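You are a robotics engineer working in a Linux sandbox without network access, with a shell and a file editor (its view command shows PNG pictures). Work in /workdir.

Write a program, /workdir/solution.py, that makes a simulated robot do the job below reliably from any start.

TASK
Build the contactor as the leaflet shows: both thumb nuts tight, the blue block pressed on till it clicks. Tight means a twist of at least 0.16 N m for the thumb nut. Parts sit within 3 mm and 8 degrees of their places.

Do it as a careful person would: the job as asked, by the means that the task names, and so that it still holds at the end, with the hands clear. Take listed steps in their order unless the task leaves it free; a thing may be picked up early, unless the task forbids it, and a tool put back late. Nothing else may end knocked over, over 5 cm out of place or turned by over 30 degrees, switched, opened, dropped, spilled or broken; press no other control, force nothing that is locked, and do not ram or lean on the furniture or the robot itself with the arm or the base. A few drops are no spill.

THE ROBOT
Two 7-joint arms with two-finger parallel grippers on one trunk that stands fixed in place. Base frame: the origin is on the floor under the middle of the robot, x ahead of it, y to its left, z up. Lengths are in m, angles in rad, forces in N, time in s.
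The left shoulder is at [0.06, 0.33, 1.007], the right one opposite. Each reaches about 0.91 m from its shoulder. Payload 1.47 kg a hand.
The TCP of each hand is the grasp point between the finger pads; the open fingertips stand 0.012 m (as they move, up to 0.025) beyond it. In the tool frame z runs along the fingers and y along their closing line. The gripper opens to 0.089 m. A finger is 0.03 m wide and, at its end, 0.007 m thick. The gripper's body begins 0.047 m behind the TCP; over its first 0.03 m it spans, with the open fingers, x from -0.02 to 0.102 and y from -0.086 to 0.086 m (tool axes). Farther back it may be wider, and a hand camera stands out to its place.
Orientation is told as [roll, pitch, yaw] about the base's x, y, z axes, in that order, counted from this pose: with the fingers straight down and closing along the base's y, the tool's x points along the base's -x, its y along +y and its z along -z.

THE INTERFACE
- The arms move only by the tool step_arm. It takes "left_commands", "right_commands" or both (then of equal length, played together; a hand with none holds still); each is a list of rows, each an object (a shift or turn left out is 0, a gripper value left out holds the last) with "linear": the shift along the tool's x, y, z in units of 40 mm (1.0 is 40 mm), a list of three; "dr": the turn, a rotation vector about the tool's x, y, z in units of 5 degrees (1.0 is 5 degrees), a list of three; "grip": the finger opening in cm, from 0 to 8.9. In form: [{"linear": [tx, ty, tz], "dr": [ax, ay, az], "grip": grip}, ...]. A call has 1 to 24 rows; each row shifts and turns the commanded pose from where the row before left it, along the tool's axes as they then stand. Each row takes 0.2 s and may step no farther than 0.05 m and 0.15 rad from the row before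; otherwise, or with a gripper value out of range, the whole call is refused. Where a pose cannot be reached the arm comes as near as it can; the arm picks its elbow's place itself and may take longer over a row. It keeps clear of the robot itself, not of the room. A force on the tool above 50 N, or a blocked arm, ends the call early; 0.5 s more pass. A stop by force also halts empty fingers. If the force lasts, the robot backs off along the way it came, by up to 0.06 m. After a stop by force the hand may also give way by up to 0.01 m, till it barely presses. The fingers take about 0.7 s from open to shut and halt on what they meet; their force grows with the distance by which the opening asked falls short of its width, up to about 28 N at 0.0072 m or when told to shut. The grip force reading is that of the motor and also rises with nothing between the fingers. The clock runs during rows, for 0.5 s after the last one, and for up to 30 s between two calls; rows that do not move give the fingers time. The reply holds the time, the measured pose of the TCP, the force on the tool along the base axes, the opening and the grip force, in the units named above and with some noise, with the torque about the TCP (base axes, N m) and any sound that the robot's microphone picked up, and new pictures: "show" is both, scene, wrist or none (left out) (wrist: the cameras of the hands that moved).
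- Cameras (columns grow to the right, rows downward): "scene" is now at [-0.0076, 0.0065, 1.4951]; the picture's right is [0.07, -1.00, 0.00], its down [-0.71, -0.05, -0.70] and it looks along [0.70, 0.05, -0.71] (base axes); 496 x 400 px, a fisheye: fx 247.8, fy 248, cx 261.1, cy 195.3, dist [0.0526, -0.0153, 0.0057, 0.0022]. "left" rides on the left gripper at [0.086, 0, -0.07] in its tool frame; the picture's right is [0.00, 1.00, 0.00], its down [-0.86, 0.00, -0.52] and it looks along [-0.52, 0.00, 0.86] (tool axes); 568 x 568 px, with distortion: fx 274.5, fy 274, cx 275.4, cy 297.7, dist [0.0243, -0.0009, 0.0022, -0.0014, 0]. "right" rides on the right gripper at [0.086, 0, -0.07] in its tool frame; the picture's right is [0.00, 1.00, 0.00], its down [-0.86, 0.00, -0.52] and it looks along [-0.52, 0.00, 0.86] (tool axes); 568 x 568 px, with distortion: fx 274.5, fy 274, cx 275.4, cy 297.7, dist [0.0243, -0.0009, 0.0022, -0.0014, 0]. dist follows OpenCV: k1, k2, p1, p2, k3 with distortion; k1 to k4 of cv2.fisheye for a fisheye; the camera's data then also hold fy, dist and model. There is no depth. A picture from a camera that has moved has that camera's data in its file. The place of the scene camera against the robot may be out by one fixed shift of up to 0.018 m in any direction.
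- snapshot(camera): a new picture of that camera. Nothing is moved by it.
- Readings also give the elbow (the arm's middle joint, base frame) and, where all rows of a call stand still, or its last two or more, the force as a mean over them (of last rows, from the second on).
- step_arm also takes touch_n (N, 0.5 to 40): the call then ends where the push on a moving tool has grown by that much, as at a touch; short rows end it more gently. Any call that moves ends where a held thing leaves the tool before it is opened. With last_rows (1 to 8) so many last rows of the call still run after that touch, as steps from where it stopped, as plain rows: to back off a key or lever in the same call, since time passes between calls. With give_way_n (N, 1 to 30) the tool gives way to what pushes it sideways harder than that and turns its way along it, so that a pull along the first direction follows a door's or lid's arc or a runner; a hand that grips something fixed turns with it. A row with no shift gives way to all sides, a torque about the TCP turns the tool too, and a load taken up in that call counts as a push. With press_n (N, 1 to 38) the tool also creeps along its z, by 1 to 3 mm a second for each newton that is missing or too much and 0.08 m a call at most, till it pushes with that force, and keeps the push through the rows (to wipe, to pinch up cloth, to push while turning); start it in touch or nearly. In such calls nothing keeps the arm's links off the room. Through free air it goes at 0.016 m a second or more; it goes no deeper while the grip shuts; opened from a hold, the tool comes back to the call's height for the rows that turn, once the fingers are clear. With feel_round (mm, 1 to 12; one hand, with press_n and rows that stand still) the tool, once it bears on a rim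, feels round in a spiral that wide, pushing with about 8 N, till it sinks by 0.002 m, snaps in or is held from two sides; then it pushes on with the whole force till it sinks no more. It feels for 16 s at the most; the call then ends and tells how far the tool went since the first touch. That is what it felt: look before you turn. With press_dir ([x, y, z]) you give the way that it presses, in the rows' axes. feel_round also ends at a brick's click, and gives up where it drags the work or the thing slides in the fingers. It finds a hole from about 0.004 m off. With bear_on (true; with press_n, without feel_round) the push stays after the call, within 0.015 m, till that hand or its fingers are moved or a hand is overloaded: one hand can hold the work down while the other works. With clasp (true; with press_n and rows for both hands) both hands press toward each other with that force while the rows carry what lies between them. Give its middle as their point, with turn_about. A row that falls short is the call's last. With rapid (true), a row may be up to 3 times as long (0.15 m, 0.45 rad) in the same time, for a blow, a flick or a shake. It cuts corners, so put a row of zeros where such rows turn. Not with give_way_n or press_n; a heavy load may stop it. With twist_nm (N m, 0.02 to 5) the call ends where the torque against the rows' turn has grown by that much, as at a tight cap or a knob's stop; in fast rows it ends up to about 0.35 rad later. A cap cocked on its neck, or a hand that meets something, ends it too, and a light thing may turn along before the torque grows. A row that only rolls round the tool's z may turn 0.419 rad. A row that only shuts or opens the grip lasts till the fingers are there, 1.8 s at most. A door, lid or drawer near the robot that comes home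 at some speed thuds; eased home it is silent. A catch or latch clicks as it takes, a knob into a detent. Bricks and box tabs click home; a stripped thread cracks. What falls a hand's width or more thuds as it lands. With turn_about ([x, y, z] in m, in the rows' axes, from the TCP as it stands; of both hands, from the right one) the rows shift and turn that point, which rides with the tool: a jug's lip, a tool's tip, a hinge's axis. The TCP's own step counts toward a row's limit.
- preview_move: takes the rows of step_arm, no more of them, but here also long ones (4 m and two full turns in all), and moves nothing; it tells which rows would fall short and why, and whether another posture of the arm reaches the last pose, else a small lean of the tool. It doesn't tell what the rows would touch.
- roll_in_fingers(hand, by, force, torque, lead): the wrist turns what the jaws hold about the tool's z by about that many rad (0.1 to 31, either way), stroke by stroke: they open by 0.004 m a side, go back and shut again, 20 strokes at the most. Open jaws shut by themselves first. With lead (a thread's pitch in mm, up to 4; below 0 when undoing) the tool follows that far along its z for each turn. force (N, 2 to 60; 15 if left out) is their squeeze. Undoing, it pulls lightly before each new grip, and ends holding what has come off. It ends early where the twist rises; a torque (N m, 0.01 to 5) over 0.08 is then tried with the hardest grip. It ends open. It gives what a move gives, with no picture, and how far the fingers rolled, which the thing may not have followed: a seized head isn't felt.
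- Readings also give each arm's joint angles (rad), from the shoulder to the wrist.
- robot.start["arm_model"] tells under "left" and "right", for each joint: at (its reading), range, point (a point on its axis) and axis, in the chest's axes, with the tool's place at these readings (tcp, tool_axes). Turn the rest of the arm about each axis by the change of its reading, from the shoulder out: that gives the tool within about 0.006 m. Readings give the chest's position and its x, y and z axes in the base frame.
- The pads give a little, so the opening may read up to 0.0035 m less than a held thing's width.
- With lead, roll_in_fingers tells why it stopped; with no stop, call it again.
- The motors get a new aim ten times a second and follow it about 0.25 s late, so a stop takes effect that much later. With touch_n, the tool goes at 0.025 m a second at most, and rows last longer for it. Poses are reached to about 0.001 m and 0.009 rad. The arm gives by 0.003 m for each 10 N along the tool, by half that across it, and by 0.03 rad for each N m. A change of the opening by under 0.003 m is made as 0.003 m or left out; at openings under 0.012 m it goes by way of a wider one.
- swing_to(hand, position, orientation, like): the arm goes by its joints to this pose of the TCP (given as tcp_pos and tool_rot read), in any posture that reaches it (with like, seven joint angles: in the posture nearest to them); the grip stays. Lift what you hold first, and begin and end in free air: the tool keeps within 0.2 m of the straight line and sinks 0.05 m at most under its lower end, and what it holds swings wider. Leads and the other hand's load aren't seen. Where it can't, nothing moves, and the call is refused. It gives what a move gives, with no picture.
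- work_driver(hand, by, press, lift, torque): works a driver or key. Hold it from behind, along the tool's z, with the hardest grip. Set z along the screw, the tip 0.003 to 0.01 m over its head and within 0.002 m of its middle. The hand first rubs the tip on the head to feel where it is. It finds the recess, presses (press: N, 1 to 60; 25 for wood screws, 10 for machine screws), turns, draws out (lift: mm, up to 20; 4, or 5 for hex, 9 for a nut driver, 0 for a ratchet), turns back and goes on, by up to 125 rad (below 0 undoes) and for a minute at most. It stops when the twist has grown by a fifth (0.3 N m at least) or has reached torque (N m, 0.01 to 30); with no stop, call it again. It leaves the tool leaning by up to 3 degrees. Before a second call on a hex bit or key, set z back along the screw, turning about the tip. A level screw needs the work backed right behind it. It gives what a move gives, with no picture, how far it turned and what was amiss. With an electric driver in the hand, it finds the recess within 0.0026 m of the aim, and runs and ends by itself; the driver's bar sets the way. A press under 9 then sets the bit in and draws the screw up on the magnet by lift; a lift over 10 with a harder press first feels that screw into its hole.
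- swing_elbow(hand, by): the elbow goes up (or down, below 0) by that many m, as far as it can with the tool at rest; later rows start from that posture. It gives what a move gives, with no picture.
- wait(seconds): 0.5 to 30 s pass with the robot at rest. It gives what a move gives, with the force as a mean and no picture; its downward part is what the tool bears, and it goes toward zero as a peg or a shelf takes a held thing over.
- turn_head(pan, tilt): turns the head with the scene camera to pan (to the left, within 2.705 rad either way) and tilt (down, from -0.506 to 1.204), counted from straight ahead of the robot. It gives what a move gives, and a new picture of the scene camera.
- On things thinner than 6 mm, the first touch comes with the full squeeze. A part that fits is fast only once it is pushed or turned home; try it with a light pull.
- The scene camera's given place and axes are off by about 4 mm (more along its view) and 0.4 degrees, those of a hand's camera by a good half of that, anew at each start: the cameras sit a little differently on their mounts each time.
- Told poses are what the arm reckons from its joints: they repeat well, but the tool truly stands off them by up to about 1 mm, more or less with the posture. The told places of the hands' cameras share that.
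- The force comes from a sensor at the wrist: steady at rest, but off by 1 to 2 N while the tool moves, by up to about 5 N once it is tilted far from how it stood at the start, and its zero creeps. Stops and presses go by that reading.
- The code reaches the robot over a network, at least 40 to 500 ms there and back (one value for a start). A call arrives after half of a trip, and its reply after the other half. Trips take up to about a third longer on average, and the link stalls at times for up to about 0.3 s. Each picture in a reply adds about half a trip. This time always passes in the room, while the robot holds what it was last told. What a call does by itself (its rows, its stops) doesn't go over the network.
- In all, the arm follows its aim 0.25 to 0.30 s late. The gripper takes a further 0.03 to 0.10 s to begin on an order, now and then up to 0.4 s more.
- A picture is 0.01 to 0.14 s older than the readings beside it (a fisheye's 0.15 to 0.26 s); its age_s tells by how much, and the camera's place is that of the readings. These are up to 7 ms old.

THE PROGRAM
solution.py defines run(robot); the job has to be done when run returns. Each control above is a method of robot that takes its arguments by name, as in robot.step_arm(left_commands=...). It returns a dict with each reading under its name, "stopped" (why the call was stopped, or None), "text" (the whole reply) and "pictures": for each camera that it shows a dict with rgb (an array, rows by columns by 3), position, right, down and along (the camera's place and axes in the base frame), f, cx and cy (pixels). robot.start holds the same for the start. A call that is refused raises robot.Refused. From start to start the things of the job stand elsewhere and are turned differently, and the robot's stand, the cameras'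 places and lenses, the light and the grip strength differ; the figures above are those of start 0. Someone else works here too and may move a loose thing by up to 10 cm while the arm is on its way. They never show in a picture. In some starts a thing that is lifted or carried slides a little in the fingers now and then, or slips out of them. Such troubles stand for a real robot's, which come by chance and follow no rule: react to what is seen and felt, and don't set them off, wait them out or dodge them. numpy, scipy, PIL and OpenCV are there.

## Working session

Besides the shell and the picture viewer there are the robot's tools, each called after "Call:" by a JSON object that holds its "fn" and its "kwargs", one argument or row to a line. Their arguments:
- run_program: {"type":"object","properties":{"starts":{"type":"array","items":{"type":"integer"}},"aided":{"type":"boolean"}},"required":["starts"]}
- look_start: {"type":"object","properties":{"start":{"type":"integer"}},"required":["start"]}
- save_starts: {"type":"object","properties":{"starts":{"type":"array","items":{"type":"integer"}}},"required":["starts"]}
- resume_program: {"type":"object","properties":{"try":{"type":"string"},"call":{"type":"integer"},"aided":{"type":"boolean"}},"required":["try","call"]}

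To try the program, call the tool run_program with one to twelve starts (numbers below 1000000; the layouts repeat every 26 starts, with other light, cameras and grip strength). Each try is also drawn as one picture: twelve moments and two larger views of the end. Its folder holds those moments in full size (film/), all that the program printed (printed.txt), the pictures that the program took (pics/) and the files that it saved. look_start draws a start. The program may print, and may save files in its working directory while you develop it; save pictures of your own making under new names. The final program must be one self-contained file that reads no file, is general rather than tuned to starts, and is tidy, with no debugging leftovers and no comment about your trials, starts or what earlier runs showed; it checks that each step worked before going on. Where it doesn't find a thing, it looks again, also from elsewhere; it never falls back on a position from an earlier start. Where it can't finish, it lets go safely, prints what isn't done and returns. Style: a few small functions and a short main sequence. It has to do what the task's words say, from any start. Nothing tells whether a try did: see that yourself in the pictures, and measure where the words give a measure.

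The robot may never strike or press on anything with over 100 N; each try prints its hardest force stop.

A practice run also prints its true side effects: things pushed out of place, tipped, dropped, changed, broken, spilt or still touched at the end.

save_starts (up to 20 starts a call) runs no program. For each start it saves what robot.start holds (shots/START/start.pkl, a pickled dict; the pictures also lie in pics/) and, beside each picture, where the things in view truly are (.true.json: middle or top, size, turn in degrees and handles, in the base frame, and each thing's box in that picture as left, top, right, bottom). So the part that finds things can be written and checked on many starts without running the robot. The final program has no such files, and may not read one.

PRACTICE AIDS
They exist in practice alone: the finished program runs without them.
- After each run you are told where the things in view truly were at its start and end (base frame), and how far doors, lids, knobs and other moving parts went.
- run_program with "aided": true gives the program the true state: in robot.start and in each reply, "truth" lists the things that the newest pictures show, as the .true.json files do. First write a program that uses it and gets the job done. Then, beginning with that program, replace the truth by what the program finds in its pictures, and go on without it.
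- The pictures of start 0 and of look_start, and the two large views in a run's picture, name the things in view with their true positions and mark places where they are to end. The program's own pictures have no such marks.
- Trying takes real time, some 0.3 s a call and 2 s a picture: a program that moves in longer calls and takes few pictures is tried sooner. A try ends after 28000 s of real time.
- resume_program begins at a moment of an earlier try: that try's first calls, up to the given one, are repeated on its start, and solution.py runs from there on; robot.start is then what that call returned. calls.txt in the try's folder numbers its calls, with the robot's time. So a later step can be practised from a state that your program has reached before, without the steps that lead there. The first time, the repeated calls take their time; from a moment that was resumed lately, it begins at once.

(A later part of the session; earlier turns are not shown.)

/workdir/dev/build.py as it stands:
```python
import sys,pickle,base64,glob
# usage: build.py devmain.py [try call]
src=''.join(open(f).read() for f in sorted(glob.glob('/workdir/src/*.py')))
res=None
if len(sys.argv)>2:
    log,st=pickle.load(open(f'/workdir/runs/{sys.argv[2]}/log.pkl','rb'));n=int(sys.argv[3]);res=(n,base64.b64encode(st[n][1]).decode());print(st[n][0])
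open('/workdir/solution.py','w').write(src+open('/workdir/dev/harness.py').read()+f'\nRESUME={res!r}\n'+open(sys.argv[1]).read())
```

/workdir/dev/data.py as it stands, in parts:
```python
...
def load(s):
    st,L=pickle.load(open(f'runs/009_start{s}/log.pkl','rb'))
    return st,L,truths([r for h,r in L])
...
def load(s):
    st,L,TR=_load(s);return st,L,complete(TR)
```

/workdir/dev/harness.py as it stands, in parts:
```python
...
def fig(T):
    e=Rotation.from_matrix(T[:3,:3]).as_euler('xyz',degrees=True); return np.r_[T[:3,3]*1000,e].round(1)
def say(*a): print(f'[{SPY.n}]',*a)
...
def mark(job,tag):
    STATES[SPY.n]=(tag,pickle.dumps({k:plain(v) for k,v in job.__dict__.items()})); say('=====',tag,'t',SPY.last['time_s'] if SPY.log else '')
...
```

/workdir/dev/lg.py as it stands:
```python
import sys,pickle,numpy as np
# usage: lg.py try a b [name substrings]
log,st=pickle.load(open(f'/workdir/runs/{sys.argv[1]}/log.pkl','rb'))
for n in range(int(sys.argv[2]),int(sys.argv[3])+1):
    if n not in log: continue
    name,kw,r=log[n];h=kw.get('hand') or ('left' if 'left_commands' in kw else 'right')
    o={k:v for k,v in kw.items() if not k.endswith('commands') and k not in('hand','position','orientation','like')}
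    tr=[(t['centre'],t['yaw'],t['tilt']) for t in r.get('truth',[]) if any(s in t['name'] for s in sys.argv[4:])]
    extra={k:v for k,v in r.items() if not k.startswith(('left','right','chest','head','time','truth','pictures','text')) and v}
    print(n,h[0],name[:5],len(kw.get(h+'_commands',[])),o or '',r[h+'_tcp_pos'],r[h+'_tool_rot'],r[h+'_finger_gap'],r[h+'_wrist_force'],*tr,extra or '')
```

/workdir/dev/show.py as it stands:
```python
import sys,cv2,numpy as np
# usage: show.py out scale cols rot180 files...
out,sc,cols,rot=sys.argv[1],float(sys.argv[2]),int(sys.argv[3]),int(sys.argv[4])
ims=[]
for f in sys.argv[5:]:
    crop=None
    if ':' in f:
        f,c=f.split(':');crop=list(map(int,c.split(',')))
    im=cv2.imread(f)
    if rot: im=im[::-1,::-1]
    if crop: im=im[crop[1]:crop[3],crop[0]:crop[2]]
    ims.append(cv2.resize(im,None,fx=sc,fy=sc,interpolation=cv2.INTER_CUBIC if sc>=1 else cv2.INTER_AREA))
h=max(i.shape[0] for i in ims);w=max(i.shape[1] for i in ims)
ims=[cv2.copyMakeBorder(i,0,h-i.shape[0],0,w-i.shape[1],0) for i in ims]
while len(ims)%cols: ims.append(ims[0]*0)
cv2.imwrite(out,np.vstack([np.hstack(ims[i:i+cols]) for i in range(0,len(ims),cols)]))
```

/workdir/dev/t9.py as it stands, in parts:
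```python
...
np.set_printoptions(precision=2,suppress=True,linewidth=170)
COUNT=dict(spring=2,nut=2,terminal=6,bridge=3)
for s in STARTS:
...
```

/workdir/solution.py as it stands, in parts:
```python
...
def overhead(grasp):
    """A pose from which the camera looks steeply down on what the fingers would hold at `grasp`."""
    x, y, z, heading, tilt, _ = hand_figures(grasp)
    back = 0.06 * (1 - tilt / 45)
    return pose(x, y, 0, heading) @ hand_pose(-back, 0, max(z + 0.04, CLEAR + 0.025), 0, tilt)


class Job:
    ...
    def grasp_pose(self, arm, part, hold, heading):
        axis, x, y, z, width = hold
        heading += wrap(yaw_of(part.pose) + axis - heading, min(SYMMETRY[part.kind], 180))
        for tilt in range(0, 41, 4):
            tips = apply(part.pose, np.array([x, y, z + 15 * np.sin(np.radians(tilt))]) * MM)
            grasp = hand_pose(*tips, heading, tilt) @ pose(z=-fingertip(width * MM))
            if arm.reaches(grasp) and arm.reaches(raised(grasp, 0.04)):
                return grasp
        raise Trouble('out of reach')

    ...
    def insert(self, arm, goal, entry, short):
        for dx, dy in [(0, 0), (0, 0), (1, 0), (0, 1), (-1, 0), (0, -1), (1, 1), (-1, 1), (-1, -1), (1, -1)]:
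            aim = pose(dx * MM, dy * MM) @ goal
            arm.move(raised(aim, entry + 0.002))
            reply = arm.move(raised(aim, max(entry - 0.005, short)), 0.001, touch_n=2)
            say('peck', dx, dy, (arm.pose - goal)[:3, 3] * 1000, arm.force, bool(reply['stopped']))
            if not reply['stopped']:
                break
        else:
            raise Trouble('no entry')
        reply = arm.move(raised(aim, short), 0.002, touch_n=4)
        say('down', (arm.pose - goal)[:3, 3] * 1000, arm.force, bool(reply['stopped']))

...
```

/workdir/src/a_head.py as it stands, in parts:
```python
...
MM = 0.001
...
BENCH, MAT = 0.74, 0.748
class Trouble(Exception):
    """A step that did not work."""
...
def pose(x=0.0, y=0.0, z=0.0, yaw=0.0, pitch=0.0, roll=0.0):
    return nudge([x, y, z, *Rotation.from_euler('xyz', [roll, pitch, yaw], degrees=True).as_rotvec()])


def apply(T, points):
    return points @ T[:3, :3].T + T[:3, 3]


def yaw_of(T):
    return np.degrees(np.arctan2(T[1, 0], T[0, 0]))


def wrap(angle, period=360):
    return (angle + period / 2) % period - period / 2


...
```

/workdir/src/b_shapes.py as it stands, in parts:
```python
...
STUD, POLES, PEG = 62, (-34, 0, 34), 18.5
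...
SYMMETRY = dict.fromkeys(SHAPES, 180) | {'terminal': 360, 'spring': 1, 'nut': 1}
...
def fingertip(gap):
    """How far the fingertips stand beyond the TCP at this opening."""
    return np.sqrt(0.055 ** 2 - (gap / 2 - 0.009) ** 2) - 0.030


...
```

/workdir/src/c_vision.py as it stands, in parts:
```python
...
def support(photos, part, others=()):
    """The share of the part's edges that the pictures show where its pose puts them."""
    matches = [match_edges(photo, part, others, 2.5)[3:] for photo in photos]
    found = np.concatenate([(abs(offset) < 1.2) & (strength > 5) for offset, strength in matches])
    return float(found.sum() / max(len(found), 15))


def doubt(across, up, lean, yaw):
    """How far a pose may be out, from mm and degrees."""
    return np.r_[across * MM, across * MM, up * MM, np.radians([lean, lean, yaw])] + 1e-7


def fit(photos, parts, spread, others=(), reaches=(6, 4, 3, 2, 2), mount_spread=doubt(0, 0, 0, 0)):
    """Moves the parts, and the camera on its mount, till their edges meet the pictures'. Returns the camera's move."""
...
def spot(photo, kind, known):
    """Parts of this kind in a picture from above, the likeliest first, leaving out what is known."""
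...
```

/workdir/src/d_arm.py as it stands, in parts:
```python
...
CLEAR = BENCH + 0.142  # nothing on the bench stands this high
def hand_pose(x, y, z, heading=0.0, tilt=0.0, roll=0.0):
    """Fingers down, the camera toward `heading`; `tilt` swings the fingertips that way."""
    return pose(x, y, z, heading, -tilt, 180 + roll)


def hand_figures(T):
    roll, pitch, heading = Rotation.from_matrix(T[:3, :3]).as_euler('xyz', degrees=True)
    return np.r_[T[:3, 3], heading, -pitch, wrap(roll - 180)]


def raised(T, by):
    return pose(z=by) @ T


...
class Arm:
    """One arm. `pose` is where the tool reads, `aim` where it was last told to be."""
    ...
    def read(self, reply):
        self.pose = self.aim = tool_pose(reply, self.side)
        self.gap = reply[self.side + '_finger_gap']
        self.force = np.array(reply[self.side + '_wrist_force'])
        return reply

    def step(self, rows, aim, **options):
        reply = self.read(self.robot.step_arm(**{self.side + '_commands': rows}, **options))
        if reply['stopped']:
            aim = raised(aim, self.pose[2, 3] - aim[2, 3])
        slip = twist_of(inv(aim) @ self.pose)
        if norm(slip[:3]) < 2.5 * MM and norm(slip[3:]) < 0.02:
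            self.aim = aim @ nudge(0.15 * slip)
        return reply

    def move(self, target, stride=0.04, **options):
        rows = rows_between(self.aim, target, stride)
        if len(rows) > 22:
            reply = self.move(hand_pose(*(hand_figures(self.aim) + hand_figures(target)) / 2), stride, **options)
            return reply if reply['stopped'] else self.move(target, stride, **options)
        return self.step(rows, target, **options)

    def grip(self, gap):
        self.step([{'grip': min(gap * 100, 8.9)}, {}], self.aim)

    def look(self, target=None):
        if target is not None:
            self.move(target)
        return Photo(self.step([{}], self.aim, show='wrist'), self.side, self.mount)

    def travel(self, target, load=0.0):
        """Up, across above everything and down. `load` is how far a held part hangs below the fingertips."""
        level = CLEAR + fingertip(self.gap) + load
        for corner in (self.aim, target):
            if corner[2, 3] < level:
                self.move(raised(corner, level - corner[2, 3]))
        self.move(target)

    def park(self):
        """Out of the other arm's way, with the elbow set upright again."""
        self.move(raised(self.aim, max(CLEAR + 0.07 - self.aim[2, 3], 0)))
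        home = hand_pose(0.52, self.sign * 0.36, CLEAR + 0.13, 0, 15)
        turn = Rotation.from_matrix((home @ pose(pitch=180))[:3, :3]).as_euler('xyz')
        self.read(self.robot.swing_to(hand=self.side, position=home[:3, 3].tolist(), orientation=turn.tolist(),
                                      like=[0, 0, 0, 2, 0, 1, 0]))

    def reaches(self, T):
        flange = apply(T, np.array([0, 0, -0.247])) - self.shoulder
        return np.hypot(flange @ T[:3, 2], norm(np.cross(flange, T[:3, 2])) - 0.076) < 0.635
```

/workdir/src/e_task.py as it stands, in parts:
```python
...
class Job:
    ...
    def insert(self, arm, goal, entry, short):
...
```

```bash
cd /workdir; head -20 runs/011_start3/printed.txt; python3 dev/lg.py 011_start3 132 136 coil | cut -c1-200; python3 dev/lg.py 011_start27 59 70 pad | cut -c1-170;  python3 dev/lg.py 011_start27 96 103 core base | cut -c1-330
```

```text
[17] mount [-1.9  1.2 -1.6 -0.1  0.1  0.1] 5 0.8467836257309942
[32] mount [ 3.2  1.  -3.7 -0.  -0.1 -0.3] 13 0.9163602941176471
[32] ===== base t 72.7
[40] seen base [757.7   0.6 742.9  -0.   -0.  -94.2] moved [-1.1  2.5 -5.1 -0.  -0.  -0.2] [0.43, 0.46]
[42] gripped 0.006 [-0.5  0.  -0.3] [-4.27 11.92  0.  ] [-20.  -62.6 121.3 168.1  -0.   90. ]
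[44] in hand [-19.6 -61.8 121.4 167.7   0.3  88.8] 0.42 0.006 [-0.1 -0.1 -1.8]
[55] seen base [643.9   9.1 741.3   0.   -0.  -91.8] moved [-1.1  0.9 -6.7  0.  -0.   0.2] [0.84, 0.83]
[57] gripped 0.006 [ 0.  -1.1  0.1] [-1.81  0.11 -0.23] [ -0.3 -62.6 118.8 179.9  -0.2  90. ]
[59] in hand [   0.7  -61.8  118.8 -179.8    0.7   89.9] 0.83 0.006 [ 0.   0.1 -1.8]
[68] ===== pad t 132.3
[73] seen pad [583.4 196.6 748.7  -0.    0.  -89.9] moved [-0.6  0.1  0.5 -0.   0.   0.1] [1.0, 0.94]
[75] gripped 0.018 [-0.2 -0.5  0.6] [89.7  -0.17  0.11] [   0.4    0.5   28.8 -179.9   -0.2  179.6]
[77] in hand [  -0.7   -0.    28.8 -179.9   -0.4  179.9] 0.93 0.018 [-0.5 -0.3  0.2]
[81] in hand [  -1.1    0.1   28.8 -179.9   -0.3 -179.7] 0.96 0.018 [-0.4 -0.4  0.3]
[81] mate [588.    7.6 740.   -0.    0.   89.2] 0.85
[84] in hand [  -1.3   -0.2   28.8 -179.9   -0.2 -179.6] 0.42 0.018 [-0.6 -0.4  0.4]
[84] mate [588.1   7.4 740.7  -0.   -0.   89.3] [0.78, 0.7]
[86] peck 0 0 [-0.14 -0.08 13.22] [-0.4 -0.2  0.4] False
[87] down [-0.14 -0.08 13.32] [-0.5 -0.1  0.2] False
[93] seated [-0.8 -0.3  6.4  0.  -0.   0.1] [0.95, 0.94]
132 l step_ 2  [0.599, 0.3264, 0.7734] [0.002, 0.0, -1.567] 0.0456 [0.0, -0.3, 0.5] ([0.599, 0.326, 0.76], -90.0, 0) 
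133 l step_ 3  [0.5992, 0.3263, 0.7862] [0.002, 0.0, -1.567] 0.0456 [-0.4, -0.3, -0.7] ([0.599, 0.326, 0.773], -90.0, 0) 
134 l step_ 1 {'show': 'wrist'} [0.5993, 0.3264, 0.7861] [0.002, 0.0, -1.567] 0.0456 [-0.3, -0.4, -0.7] ([0.6, 0.326, 0.773], -90.0, 0) 
135 l step_ 4  [0.5985, 0.3264, 0.9071] [-0.002, 0.004, -1.567] 0.026 [-0.7, -0.3, -0.5] ([0.6, 0.311, 0.76], -88.0, 0) {'stopped': 'stopped in row 4 (left hand): the held thing left the tool; the com
136 l step_ 13  [0.5933, 0.196, 0.9075] [-0.005, -0.002, 3.133] 0.0 [0.0, 0.0, 0.4] ([0.6, 0.311, 0.76], -88.0, 0) 
59 l step_ 3 {'touch_n': 5} [0.5777, 0.2723, 0.7778] [-0.005, 0.007, -1.764] 0.03 [0.0, 0.1, 0.5] ([0.578, 0.271, 0.752], -101.0, 0) 
60 l step_ 2  [0.5776, 0.2718, 0.7782] [-0.004, 0.002, -1.766] 0.0179 [-0.1, -0.1, 0.4] ([0.578, 0.27, 0.752], -101.0, 0) 
61 l step_ 3  [0.5778, 0.272, 0.7896] [-0.004, 0.002, -1.766] 0.0179 [-0.1, 0.3, -0.1] ([0.578, 0.27, 0.764], -101.0, 0) 
62 l step_ 1 {'show': 'wrist'} [0.5779, 0.272, 0.7896] [-0.004, 0.002, -1.766] 0.0179 [0.0, 0.3, -0.1] ([0.578, 0.27, 0.764], -101.0, 0) 
63 l step_ 4  [0.5765, 0.2713, 0.9115] [-0.004, 0.002, -1.766] 0.0179 [0.1, 0.2, -0.5] ([0.577, 0.269, 0.885], -101.0, 0) 
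64 l step_ 13  [0.5826, 0.1686, 0.9122] [-0.005, 0.002, 3.044] 0.0179 [0.1, 0.5, -0.1] ([0.582, 0.168, 0.886], 174.0, 0) 
65 l step_ 13  [0.588, 0.0654, 0.9119] [-0.002, -0.002, 1.578] 0.0179 [-0.3, 0.2, -0.3] ([0.588, 0.066, 0.886], 90.0, 0) 
66 l step_ 1 {'show': 'wrist'} [0.5882, 0.066, 0.9118] [-0.002, -0.002, 1.58] 0.0179 [-0.2, 0.1, -0.3] ([0.588, 0.067, 0.886], 91.0, 0) 
67 l step_ 1  [0.5882, 0.066, 0.9119] [-0.002, -0.002, 1.58] 0.0179 [-0.1, 0.1, -0.2] ([0.588, 0.067, 0.886], 91.0, 0) 
68 l step_ 2  [0.5876, 0.0066, 0.9113] [-0.004, -0.012, 1.571] 0.0179 [0.0, 0.5, 0.3] ([0.588, 0.008, 0.885], 90.0, 1) 
69 l step_ 3  [0.5877, 0.0078, 0.795] [0.004, -0.014, 1.571] 0.0 [-0.2, 0.4, -1.3] ([0.562, 0.01, 0.76], 83.0, 139) {'stopped': 'stopped in row 3 (left hand): the held th
70 l step_ 1 {'show': 'wrist'} [0.5878, 0.0077, 0.795] [0.004, -0.014, 1.571] 0.0 [-0.2, 0.3, 0.1] ([0.528, 0.014, 0.744], 76.0, 0) 
96 l step_ 3  [0.5882, 0.0092, 0.8118] [0.013, -0.004, 1.571] 0.0179 [-0.3, 0.3, -2.3] ([0.588, 0.008, 0.804], -90.0, 0) ([0.588, 0.01, 0.784], 90.0, 0) 
97 l step_ 1 {'show': 'wrist'} [0.5886, 0.0094, 0.8123] [0.013, -0.002, 1.571] 0.0179 [-0.3, 0.2, -1.9] ([0.588, 0.008, 0.804], -90.0, 0) ([0.588, 0.01, 0.784], 90.0, 0) 
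98 l step_ 1  [0.5883, 0.0091, 0.8093] [0.012, -0.011, 1.58] 0.0179 [-0.6, -0.2, -1.6] ([0.588, 0.008, 0.804], -90.0, 0) ([0.588, 0.009, 0.781], 91.0, 0) 
99 l step_ 8 {'touch_n': 2} [0.5885, 0.0087, 0.8076] [0.012, -0.011, 1.58] 0.0179 [-0.2, 0.2, -1.7] ([0.588, 0.008, 0.804], -90.0, 0) ([0.589, 0.009, 0.78], 91.0, 1) {'stopped': "stopped in row 4 (left hand): the force on the tool changed by as much as was asked; the commanded pose now lies on the row's line, as far along as the
100 l step_ 1  [0.5887, 0.0087, 0.8094] [0.012, -0.011, 1.58] 0.0179 [0.0, 0.2, -1.7] ([0.588, 0.008, 0.804], -90.0, 0) ([0.589, 0.009, 0.781], 91.0, 1) 
101 l step_ 8 {'touch_n': 2} [0.589, 0.0085, 0.8083] [0.012, -0.011, 1.58] 0.0179 [0.0, 0.3, -1.9] ([0.588, 0.008, 0.804], -90.0, 0) ([0.589, 0.009, 0.78], 91.0, 0) {'stopped': "stopped in row 3 (left hand): the force on the tool changed by as much as was asked; the commanded pose now lies on the row's line, as far along as the 
102 l step_ 1  [0.5891, 0.0084, 0.8085] [0.012, -0.011, 1.58] 0.0179 [-0.1, 0.2, -1.8] ([0.588, 0.008, 0.804], -90.0, 0) ([0.589, 0.009, 0.781], 91.0, 0) 
103 l step_ 7 {'touch_n': 2} [0.5892, 0.0084, 0.8082] [0.012, -0.011, 1.58] 0.0179 [0.1, 0.3, -1.7] ([0.588, 0.008, 0.804], -90.0, 0) ([0.589, 0.009, 0.78], 91.0, 0) {'stopped': "stopped in row 4 (left hand): the force on the tool changed by as much as was asked; the commanded pose now lies on the row's line, as far along as the
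```

```bash
cd /workdir && python3 dev/show.py pics/a.png 1.5 3 0 $(for n in 062 066 094 097; do echo runs/011_start27/pics/${n}_left.png:130,170,420,460; done) $(for n in 112 118 121 123 134; do echo runs/011_start3/pics/${n}_left.png:130,170,420,460; done)
```

```text
[ WARN:0@0.006] global loadsave.cpp:275 findDecoder imread_('runs/011_start27/pics/062_left.png'): can't open/read file: check file path/integrity
Traceback (most recent call last):
  File "/workdir/dev/show.py", line 11, in <module>
    if crop: im=im[crop[1]:crop[3],crop[0]:crop[2]]
                ~~^^^^^^^^^^^^^^^^^^^^^^^^^^^^^^^^^
TypeError: 'NoneType' object is not subscriptable
```

View /workdir/pics/a.png

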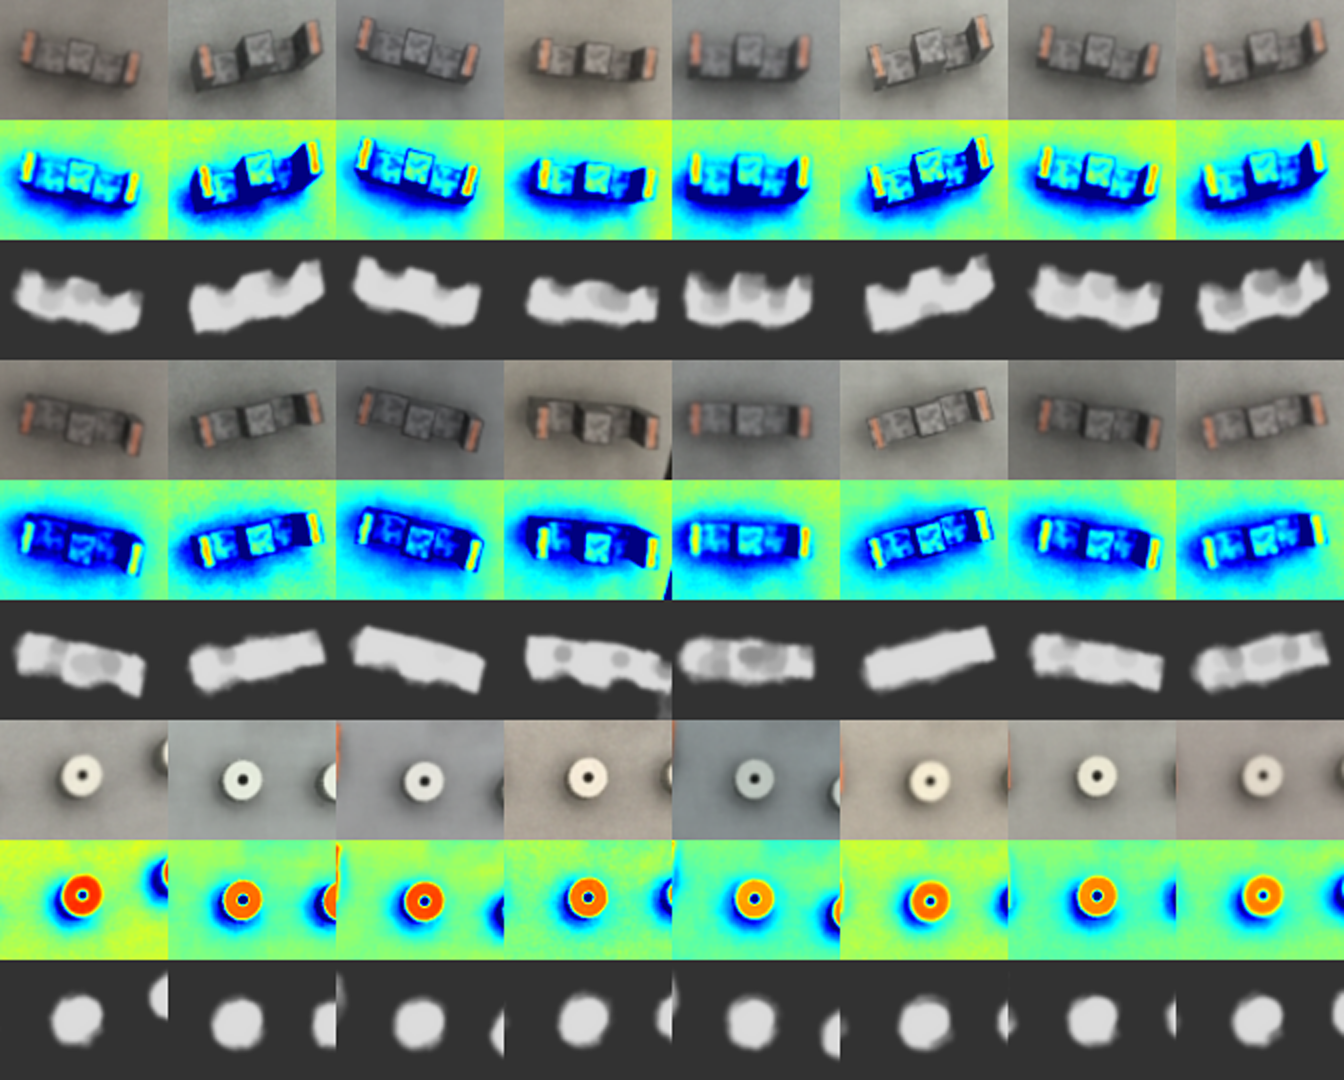

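```bash
cd /workdir && ls runs/011_start27/pics/*.png | xargs -n1 basename | tr '\n' ' '; python3 - <<'E'
import pickle
log,st=pickle.load(open('runs/011_start27/log.pkl','rb'))
print([n for n,(a,k,r) in log.items() if r['pictures']])
print(log[69][2]['text'][:400]);print(log[99][2]['text'][:400])
log,st=pickle.load(open('runs/011_start3/log.pkl','rb'))
print([l[:150] for l in log[135][2]['text'].split('\n') if not l.startswith(('left','right'))])
E
python3 dev/lg.py 011_start3 44 47 base | cut -c1-200;  python3 dev/lg.py 011_start3 60 62 base | cut -c1-200; df -h /workdir | tail -1; du -sh runs/011_start3
```

```text
000_left.png 000_right.png 000_scene.png 008_left.png 010_left.png 013_left.png 015_left.png 018_left.png 022_left.png 027_right.png 030_right.png 033_right.png 035_right.png 038_right.png 042_right.png 046_right.png 050_right.png 052_right.png 057_right.png 066_right.png 072_left.png 074_left.png 079_left.png 084_left.png 089_left.png 093_left.png 097_left.png 099_left.png 105_left.png 107_left.png 112_left.png 117_left.png 120_left.png [6, 8, 10, 12, 14, 17, 21, 23, 25, 27, 29, 32, 35, 38, 40, 44, 51, 56, 58, 62, 66, 70, 74, 77, 79, 84, 86, 90, 94, 97]
time_s: 136.7
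left_tcp_pos: [0.5877, 0.0078, 0.795]
left_tool_rot: [0.004, -0.014, 1.571]
left_wrist_force: [-0.2, 0.4, -1.3]
left_moment: [-0.07, -0.03, -0.01]
left_finger_gap: 0.0
left_grasp_force: 22.9
left_joint angles: [0.108, 0.798, 0.585, 1.525, -0.508, 0.984, -0.726]
left_elbow: [0.2961, 0.275, 1.1799]
right_tcp_pos: [0.5209, -0.3591, 1.0122]
right_tool_rot: [0.0, 0.265, 3.14]
right_wrist_
time_s: 182.6
left_tcp_pos: [0.5885, 0.0087, 0.8076]
left_tool_rot: [0.012, -0.011, 1.58]
left_wrist_force: [-0.2, 0.2, -1.7]
left_moment: [-0.04, -0.03, 0.0]
left_finger_gap: 0.0179
left_grasp_force: 29.3
left_joint angles: [0.106, 0.78, 0.585, 1.511, -0.48, 1.012, -0.738]
left_elbow: [0.2931, 0.276, 1.1839]
right_tcp_pos: [0.5206, -0.359, 1.0123]
right_tool_rot: [0.0, 0.265, 3.14]
right_wrist_fo
['time_s: 236.6', 'chest position: [0.0002, 0.0, 1.0071]', 'chest axes: [[1.0, 0.0, -0.0001], [0.0, 1.0, 0.0], [0.0001, 0.0, 1.0]]', 'head pan, tilt: [-0.375, 0.709]', 'stopped in row 4 (left hand): the held thing left the tool; the commanded pose is now the measured one']
44 r step_ 1 {'show': 'wrist'} [0.7472, -0.061, 0.877] [0.004, 0.208, 3.066] 0.006 [-0.1, -0.1, -1.8] ([0.76, 0.0, 0.815], -91.0, 1) 
45 r step_ 9  [0.5816, -0.0536, 0.881] [-0.014, 0.224, 3.124] 0.0056 [0.6, 1.3, 4.2] ([0.622, 0.008, 0.814], -95.0, 23) 
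46 r step_ 7 {'touch_n': 4} [0.581, -0.0534, 0.8807] [-0.012, 0.217, 3.124] 0.0056 [0.3, 0.6, 1.3] ([0.619, 0.008, 0.814], -94.0, 23) {'stopped': "stopped in row 3 (right hand): the force on the tool 
47 r step_ 2  [0.5819, -0.055, 0.8809] [-0.012, 0.215, 3.115] 0.018 [0.0, 0.0, -0.4] ([0.644, 0.009, 0.804], -92.0, 0) 
60 r step_ 3  [0.5887, -0.0561, 0.8724] [-0.016, -0.005, 3.136] 0.006 [-0.2, 0.0, -1.9] ([0.589, 0.007, 0.817], -91.0, 1) 
61 r step_ 6 {'touch_n': 4} [0.5892, -0.0548, 0.861] [-0.014, -0.007, 3.137] 0.006 [-0.3, -0.1, -1.9] ([0.589, 0.008, 0.805], -91.0, 1) {'stopped': "stopped in row 6 (right hand): the force on the too
62 r step_ 2  [0.5892, -0.0546, 0.861] [-0.014, -0.007, 3.137] 0.018 [-0.4, -0.1, -0.3] ([0.589, 0.008, 0.804], -91.0, 0) 
/dev/vda        252G  2.0G   80G   3% /
25M	runs/011_start3
```

```bash
cd /workdir && python3 dev/lg.py 010_start3 1 213 | grep -c "left the"; python3 dev/lg.py 010_start3 109 124 coil | cut -c1-180; cat >> dev/data.py <<'E'
import cv2,os
def runlog(t):
    log,st=pickle.load(open(f'/workdir/runs/{t}/log.pkl','rb'))
    files=sorted((f for f in glob.glob(f'/workdir/runs/{t}/pics/*.png') if not os.path.basename(f).startswith('000_')),key=lambda f:int(os.path.basename(f).split('_')[0]))
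    want=[(n,h) for n,(a,k,r) in log.items() for h in r['pictures']]
    if len(want)!=len(files): print('pics',len(want),len(files))
    for (n,h),f in zip(want,files): log[n][2]['pictures'][h]['file']=f
    return log,st
def reply_at(log,n):
    r=log[n][2];h,=r['pictures'];r=dict(r);p=dict(r['pictures'][h]);p['rgb']=cv2.imread(p['file'])[:,:,::-1].copy();r['pictures']={h:p};return r,h
E
cat > dev/pic.py <<'E'
import sys;sys.path.insert(0,'/workdir/dev')
from data import *
# usage: pic.py scale cols crop(x0,y0,x1,y1 or -) try:n,n,n ...
sc,cols=float(sys.argv[1]),int(sys.argv[2]);c=[0,0,568,568] if sys.argv[3]=='-' else list(map(int,sys.argv[3].split(',')))
ims=[]
for a in sys.argv[4:]:
    t,ns=a.split(':');log,st=runlog(t)
    for n in ns.split(','):
        r,h=reply_at(log,int(n));im=cv2.resize(r['pictures'][h]['rgb'][c[1]:c[3],c[0]:c[2],::-1],None,fx=sc,fy=sc,interpolation=cv2.INTER_CUBIC if sc>=1 else cv2.INTER_AREA)
        cv2.putText(im,f'{t[4:]}:{n}',(3,14),0,.45,(0,255,255),1);ims.append(im)
while len(ims)%cols: ims.append(ims[0]*0)
cv2.imwrite('/workdir/pics/a.png',np.vstack([np.hstack(ims[i:i+cols]) for i in range(0,len(ims),cols)]))
E
python3 dev/pic.py 1.4 3 130,170,420,460 011_start27:62,66,97 011_start3:84,112,118,121,123,134
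```

```text
1
109 l step_ 2  [0.5978, 0.3269, 0.7735] [-0.002, 0.0, -1.567] 0.0456 [-0.4, 0.1, 0.3] ([0.598, 0.326, 0.76], -90.0, 0) 
110 l step_ 3  [0.5975, 0.3272, 0.7852] [-0.002, 0.0, -1.567] 0.0456 [-0.4, 0.0, -1.0] ([0.598, 0.326, 0.772], -90.0, 0) 
111 l step_ 1 {'show': 'wrist'} [0.5976, 0.3272, 0.7851] [-0.002, 0.0, -1.567] 0.0456 [-0.5, 0.0, -1.1] ([0.598, 0.326, 0.771], -90.0, 0) 
112 l step_ 4  [0.5976, 0.3271, 0.9079] [0.0, 0.0, -1.567] 0.0456 [-0.1, -0.2, -0.2] ([0.598, 0.326, 0.894], -90.0, 0) 
113 l step_ 10  [0.5867, -0.0537, 0.9087] [0.0, -0.009, -1.588] 0.0456 [-0.8, -0.2, -0.7] ([0.587, -0.055, 0.895], -91.0, 1) 
114 l step_ 1 {'show': 'wrist'} [0.5867, -0.0533, 0.9089] [0.0, -0.009, -1.588] 0.0456 [-0.2, -0.3, -0.8] ([0.587, -0.054, 0.895], -91.0, 1) 
115 l step_ 2  [0.5885, 0.0072, 0.9067] [-0.005, -0.014, -1.575] 0.0456 [0.1, 0.2, -1.0] ([0.589, 0.006, 0.893], -90.0, 1) 
116 l step_ 3  [0.5885, 0.0068, 0.82] [-0.004, -0.014, -1.575] 0.0456 [-0.1, 0.1, -1.0] ([0.589, 0.006, 0.806], -90.0, 1) 
117 l step_ 1 {'show': 'wrist'} [0.5887, 0.007, 0.8204] [-0.005, -0.014, -1.575] 0.0456 [-0.4, 0.3, -1.2] ([0.589, 0.006, 0.807], -90.0, 1) 
118 l step_ 1  [0.589, 0.0069, 0.8173] [-0.005, -0.014, -1.575] 0.0456 [0.2, -0.2, -0.9] ([0.589, 0.006, 0.804], -90.0, 1) 
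119 l step_ 8 {'touch_n': 2} [0.5886, 0.0071, 0.81] [-0.005, -0.014, -1.575] 0.0456 [-0.7, 0.1, -0.9] ([0.589, 0.006, 0.796], -90.0, 1) 
120 l step_ 12 {'touch_n': 4} [0.5896, 0.007, 0.7897] [-0.004, -0.014, -1.575] 0.0456 [-0.2, -0.5, 1.2] ([0.59, 0.006, 0.776], -90.0, 1) {'stopped': "stopped in row 12 (left hand):
121 l step_ 1 {'show': 'wrist'} [0.5895, 0.007, 0.7897] [-0.004, -0.014, -1.575] 0.0456 [-0.1, -0.4, 1.1] ([0.59, 0.006, 0.776], -90.0, 1) 
122 l step_ 2  [0.5884, 0.0074, 0.7897] [-0.004, -0.014, -1.575] 0.0532 [-1.3, -0.1, 0.8] ([0.587, 0.006, 0.774], -90.0, 11) 
123 l step_ 3  [0.5881, 0.0069, 0.9061] [-0.004, -0.014, -1.575] 0.0532 [-0.6, 0.0, 0.0] ([0.515, 0.01, 0.752], -87.0, 0) 
124 l step_ 1 {'show': 'wrist'} [0.589, 0.0066, 0.9073] [-0.004, -0.014, -1.575] 0.0532 [-0.1, 0.1, 0.6] ([0.515, 0.01, 0.752], -87.0, 0) 
```

View /workdir/pics/a.png

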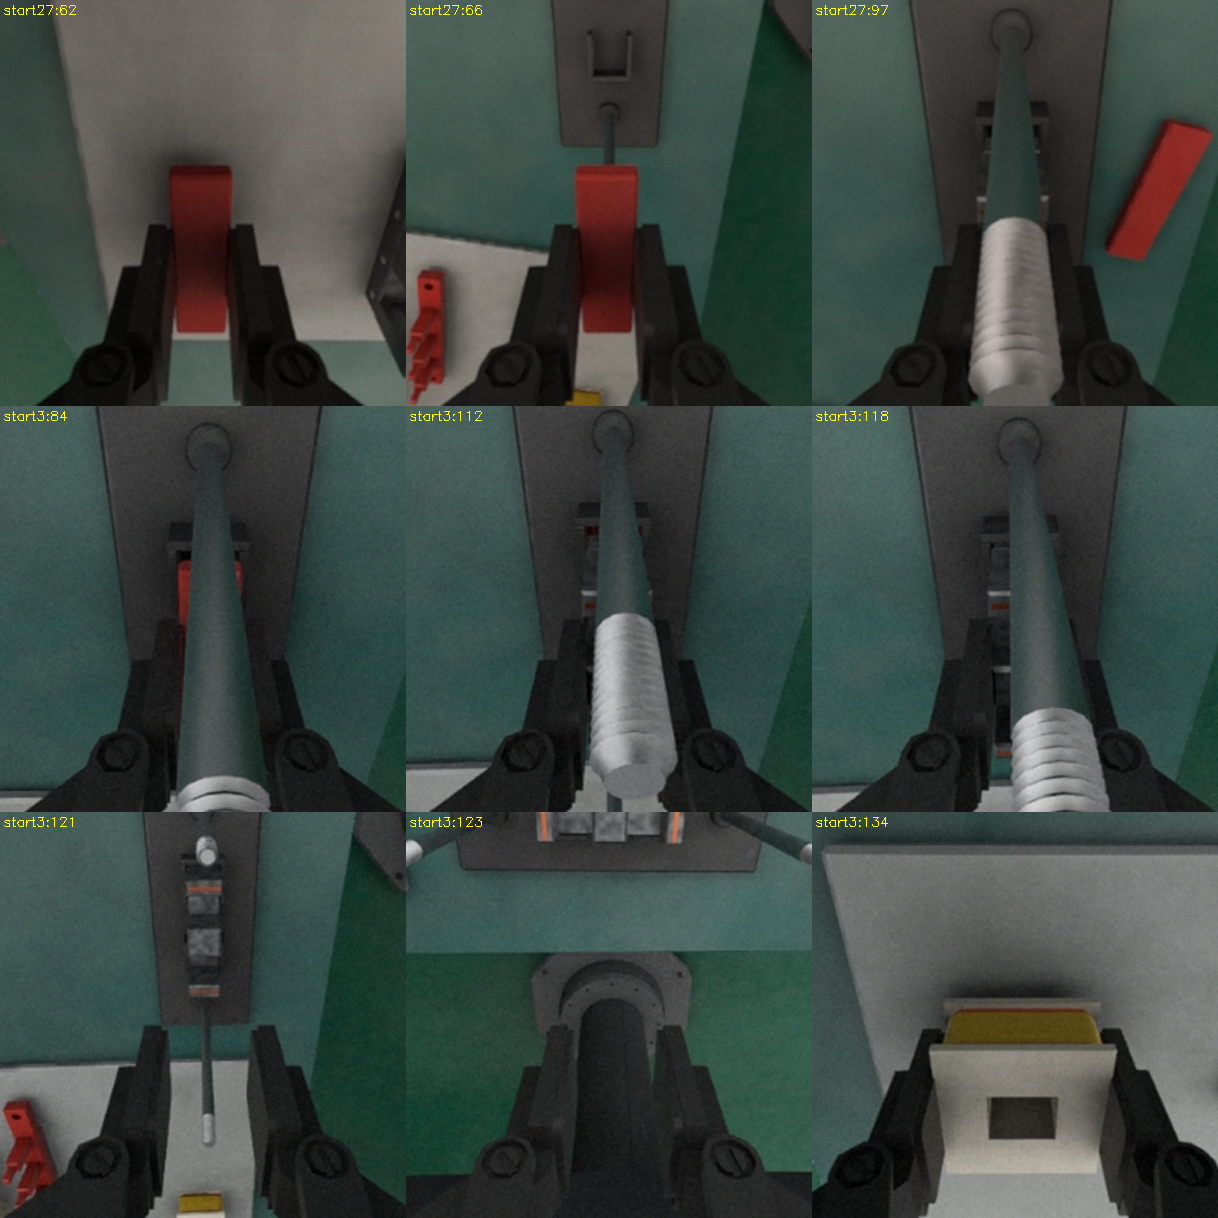

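```bash
cd /workdir
cat > src/e_task.py <<'E'
# ---------------------------------------------------------------- the job

# How each part is held: (heading against the part, x, y and height of the fingertips on it, width), in mm.
HOLDS = {
    'base': (90, STUD, 0, 85, 6), 'pad': (0, 0, 0, 3.5, 18), 'core': (0, 0, 0, 18, 18), 'coil': (0, 0, 0, 2, 46),
    'spring': (0, 0, 0, 30, 13), 'carrier': (90, 0, 0, 18, 10), 'housing': (0, 0, 0, 50, 58),
    'terminal': (90, 0, 2, 2, 14), 'bridge': (90, 0, 0, 2, 14), 'cover': (0, 0, 0, 16, 58),
    'nut': (0, 0, 0, 3, 23), 'block': (90, 0, 0, 6, 44),
}
FAR_HOLDS = {'housing': (90, 0, -6.5, 73, 5), 'cover': (90, 0, 10, 37, 20)}
WORK = pose(0.615, 0.008, BENCH, -90)
KIT = {'left': dict(housing=1, carrier=1, coil=1, pad=1, core=1, spring=2),
       'right': dict(cover=1, block=1, bridge=3, terminal=6, nut=2)}


def overhead(grasp):
    """A pose from which the camera looks steeply down on what the fingers would hold at `grasp`."""
    x, y, z, heading, tilt, _ = hand_figures(grasp)
    back = 0.06 * (1 - tilt / 45)
    return pose(x, y, 0, heading) @ hand_pose(-back, 0, max(z + 0.04, CLEAR + 0.025), 0, tilt)


def faced(part, yaw):
    """Of the part's poses that look alike, the one nearest to that yaw."""
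    now = yaw_of(part.pose)
    return part.pose @ pose(yaw=yaw + wrap(now - yaw, SYMMETRY[part.kind]) - now)


class Job:
    def __init__(self, robot):
        self.left, self.right = Arm(robot, 'left'), Arm(robot, 'right')
        self.loose, self.built = [], []

    @property
    def parts(self):
        return self.built + self.loose

    def gather(self, photos, kind, count):
        found = sorted((s for photo in photos for s in spot(photo, kind, self.parts)), key=lambda s: -s[0])
        new = []
        for score, part in found:
            if score > 0.36 and len(new) < count and all(norm(part.middle - p.middle) > 0.015 for p in new):
                part.pose = faced(part, -90)
                new.append(part)
        self.loose += new
        return new

    def survey(self, arm):
        y = 0.27 * arm.sign
        photos = [arm.look(hand_pose(0.56, y, 1.0, 0, 25)), arm.look(hand_pose(0.67, y, 0.98, 0, 31))]
        parts = [p for kind, count in KIT[arm.side].items() for p in self.gather(photos, kind, count) if kind != 'spring']
        for headings in ((0, 35), (90, -90)):
            photos += [arm.look(hand_pose(0.63, y, 0.89, heading)) for heading in headings]
            arm.mount = arm.mount @ fit(photos, parts, doubt(5, 0.3, 0, 5), self.parts, (10, 7, 5, 3, 2, 2), doubt(3, 3, 0.4, 0.4))
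        say('mount', fig(arm.mount), len(parts), min(support(photos, p, self.parts) for p in parts))

    def grasp_pose(self, arm, part, hold, heading):
        axis, x, y, z, width = hold
        heading += wrap(yaw_of(part.pose) + axis - heading, min(SYMMETRY[part.kind], 180))
        for tilt in range(0, 41, 4):
            tips = apply(part.pose, np.array([x, y, z + 15 * np.sin(np.radians(tilt))]) * MM)
            grasp = hand_pose(*tips, heading, tilt) @ pose(z=-fingertip(width * MM))
            if arm.reaches(grasp) and arm.reaches(raised(grasp, 0.04)):
                return grasp
        raise Trouble('out of reach')

    def pick(self, arm, part, hold, heading):
        width = hold[4] * MM
        arm.grip(width + 0.012)
        arm.travel(overhead(self.grasp_pose(arm, part, hold, heading)))
        photos = [arm.look()]
        before = part.pose
        fit(photos, [part], doubt(5, 0, 0, 5), self.parts, (10, 10, 6, 4, 2))
        photos.append(arm.look(raised(self.grasp_pose(arm, part, hold, heading), part.shape.high[2] - hold[3] * MM + 0.01)))
        fit(photos, [part], doubt(3, 2, 0, 3), self.parts)
        say('seen', part.kind, fig(part.pose), 'moved', fig(inv(before) @ part.pose), [round(support([p], part, self.parts), 2) for p in photos])
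        if support(photos[1:], part, self.parts) < 0.45:
            raise Trouble('not there')
        grasp = self.grasp_pose(arm, part, hold, heading)
        reply = arm.move(grasp, 0.005, touch_n=5)
        if reply['stopped']:
            say('STOP', (arm.pose - grasp)[:3, 3] * 1000)
        arm.grip(0)
        held = inv(arm.pose) @ part.pose
        say('gripped', arm.gap, arm.force, hand_figures(arm.pose)[3:], fig(held))
        held = self.in_hand(arm, arm.look(), part, held)
        arm.move(raised(arm.aim, 0.012), 0.005)
        part.pose = arm.pose @ held
        return held

    def in_hand(self, arm, photo, part, held):
        part.pose = arm.pose @ held
        fit([photo], [part], doubt(0.7, 0.05, 0.1, 1), self.parts)
        say('in hand', fig(inv(arm.pose) @ part.pose), round(support([photo], part, self.parts), 2), arm.gap, arm.force)
        return inv(arm.pose) @ part.pose

    def put_down(self, arm, part, held, place):
        goal = place @ inv(held)
        arm.move(raised(goal, arm.aim[2, 3] - goal[2, 3]), 0.01)
        arm.look()
        arm.move(raised(goal, -0.001), 0.003, touch_n=4)
        arm.grip(arm.gap + 0.012)
        part.pose = place
        arm.move(raised(arm.aim, 0.04))

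    def refind(self, arm, kind):
        arm.grip(0.089)
        for y in (0.27, 0.03):
            arm.travel(hand_pose(0.56, y * arm.sign, 1.0, 0, 25))
            new = self.gather([arm.look()], kind, 1)
            if new:
                return new[0]
        raise Trouble('not found')

    def bring_base(self):
        arm = self.right
        for _ in range(4):
            arm.travel(hand_pose(0.58, -0.03, 1.0, 0, 25))
            base, = self.gather([arm.look()], 'base', 1)
            self.loose.remove(base)
            base.pose[2, 3] = BENCH
            if norm((base.pose - WORK)[:2, 3]) < 0.01:
                break
            try:
                self.put_down(arm, base, self.pick(arm, base, HOLDS['base'], 0), WORK)
            except Trouble as t:
                say('TROUBLE', t)
        self.built.append(base)

    def carry(self, arm, part, held, mate, seat, entry):
        load = arm.pose[2, 3] - fingertip(arm.gap) - part.pose[2, 3]
        hover = raised(mate.pose @ seat @ inv(held), entry + 0.008)
        view = overhead(hover)
        arm.travel(raised(view, CLEAR + fingertip(arm.gap) + load - view[2, 3]), load)
        photos = [arm.look()]
        self.in_hand(arm, photos[0], part, held)
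        fit(photos, [mate], doubt(3, 0, 0, 3), self.parts)
        say('mate', fig(mate.pose), round(support(photos, mate, self.parts), 2))
        hover = raised(mate.pose @ seat @ inv(held), entry + 0.008)
        arm.travel(hover, load)
        photos.append(arm.look())
        self.in_hand(arm, photos[1], part, held)
        fit(photos, [mate], doubt(2, 1, 0, 2), self.parts)
        say('mate', fig(mate.pose), [round(support([p], mate, self.parts), 2) for p in photos])
        return held

    def insert(self, arm, goal, entry, short):
        for dx, dy in [(0, 0), (0, 0), (1, 0), (0, 1), (-1, 0), (0, -1), (1, 1), (-1, 1), (-1, -1), (1, -1)]:
            aim = pose(dx * MM, dy * MM) @ goal
            arm.move(raised(aim, entry + 0.002))
            reply = arm.move(raised(aim, max(entry - 0.005, short)), 0.001, touch_n=2)
            say('peck', dx, dy, (arm.pose - goal)[:3, 3] * 1000, arm.force, bool(reply['stopped']))
            if not reply['stopped']:
                break
        else:
            raise SystemExit('no entry')
        reply = arm.move(raised(aim, short), 0.002, touch_n=4)
        say('down', (arm.pose - goal)[:3, 3] * 1000, arm.force, bool(reply['stopped']))

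    def install(self, arm, kind, heading, mate, seat, entry, short):
        mate = next(p for p in self.built if p.kind == mate)
        part = min((p for p in self.loose if p.kind == kind), key=lambda p: abs(wrap(yaw_of(p.pose) - yaw_of(mate.pose @ seat))) // 45 + abs(p.pose[1, 3]))
        for _ in range(4):
            try:
                if kind in FAR_HOLDS and part.pose[0, 3] > 0.73:
                    place = part.pose @ pose(-0.045 if kind == 'cover' else 0.02, -0.16)
                    self.put_down(arm, part, self.pick(arm, part, FAR_HOLDS[kind], 0), place)
                held = self.pick(arm, part, HOLDS[kind], heading)
                held = self.carry(arm, part, held, mate, seat, entry * MM)
                self.held = held; self.goal = mate.pose @ seat @ inv(held); mark(self, 'hover')
                self.insert(arm, mate.pose @ seat @ inv(held), entry * MM, short * MM)
                break
            except Trouble as t:
                say('TROUBLE', t)
                self.loose.remove(part)
                arm.park()
                part = self.refind(arm, kind)
        arm.look()
        arm.grip(arm.gap + 0.008)
        part.pose = mate.pose @ seat
        self.loose.remove(part)
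        self.built.append(part)
        photos = [arm.look(raised(arm.aim, max(0.02, CLEAR + 0.025 - arm.aim[2, 3])))]
        photos.append(arm.look(overhead(hand_pose(*part.middle))))
        fit(photos, [mate], doubt(2, 2, 0, 2), self.parts)
        fit(photos, [part], doubt(2, 2, 1, 2), self.parts)
        say('seated', fig(inv(mate.pose) @ part.pose), [round(support([p], part, self.parts), 2) for p in photos])
        arm.park()


E
python3 - <<'E'
s=open('src/d_arm.py').read()
s=s.replace("""        if reply['stopped']:
            aim = raised""","""        if 'left the tool' in str(reply['stopped']):
            raise Trouble('the part slipped out of the fingers')
        if reply['stopped']:
            aim = raised""")
s=s.replace("""        for corner in (self.aim, target):
            if corner[2, 3] < level:
                self.move(raised(corner, level - corner[2, 3]))
        self.move(target)""","""        stride = 0.02 if load else 0.04
        for corner in (self.aim, target):
            if corner[2, 3] < level - MM:
                self.move(raised(corner, level - corner[2, 3]), stride)
        self.move(target, stride)""")
s=s.replace("< 0.635","< 0.625")
open('src/d_arm.py','w').write(s)
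E
cat > dev/m1.py <<'E'
ST=[('L','pad',90,'base',pose(z=.006),16,13.5),('L','core',90,'base',pose(z=.014),8,-3),('L','coil',90,'base',pose(z=.024),26,-3),
    ('L','spring',0,'base',pose(-.062,z=.008),120,24),('L','spring',0,'base',pose(.062,z=.008),120,24),('L','carrier',0,'base',pose(z=.052),72,-8),
    ('L','housing',90,'base',pose(z=.006),52,-3)]
ST+=[('R','terminal',0,'housing',pose(x*MM,s*PEG*MM,.072,0 if s>0 else 180),8,-2) for s in (-1,1) for x in POLES]
ST+=[('R','bridge',0,'carrier',pose(x*MM,0,.039),13,-2) for x in POLES]
ST+=[('R','cover',-90,'base',pose(z=.078),18,-3),('R','nut',0,'base',pose(-.062,z=.114),14,0)]
def devmain(robot,job):
    if job is None:
        job=Job(robot);L,R=job.left,job.right
        L.park();R.park()
        job.survey(L);L.park();job.survey(R)
        mark(job,'base');job.bring_base();R.park()
    for a in ST[len(job.built)-1:]:
        mark(job,a[1]);job.install(job.left if a[0]=='L' else job.right,*a[1:])
    mark(job,'end')
E
python3 dev/build.py dev/m1.py
```

```text
(no output)
```

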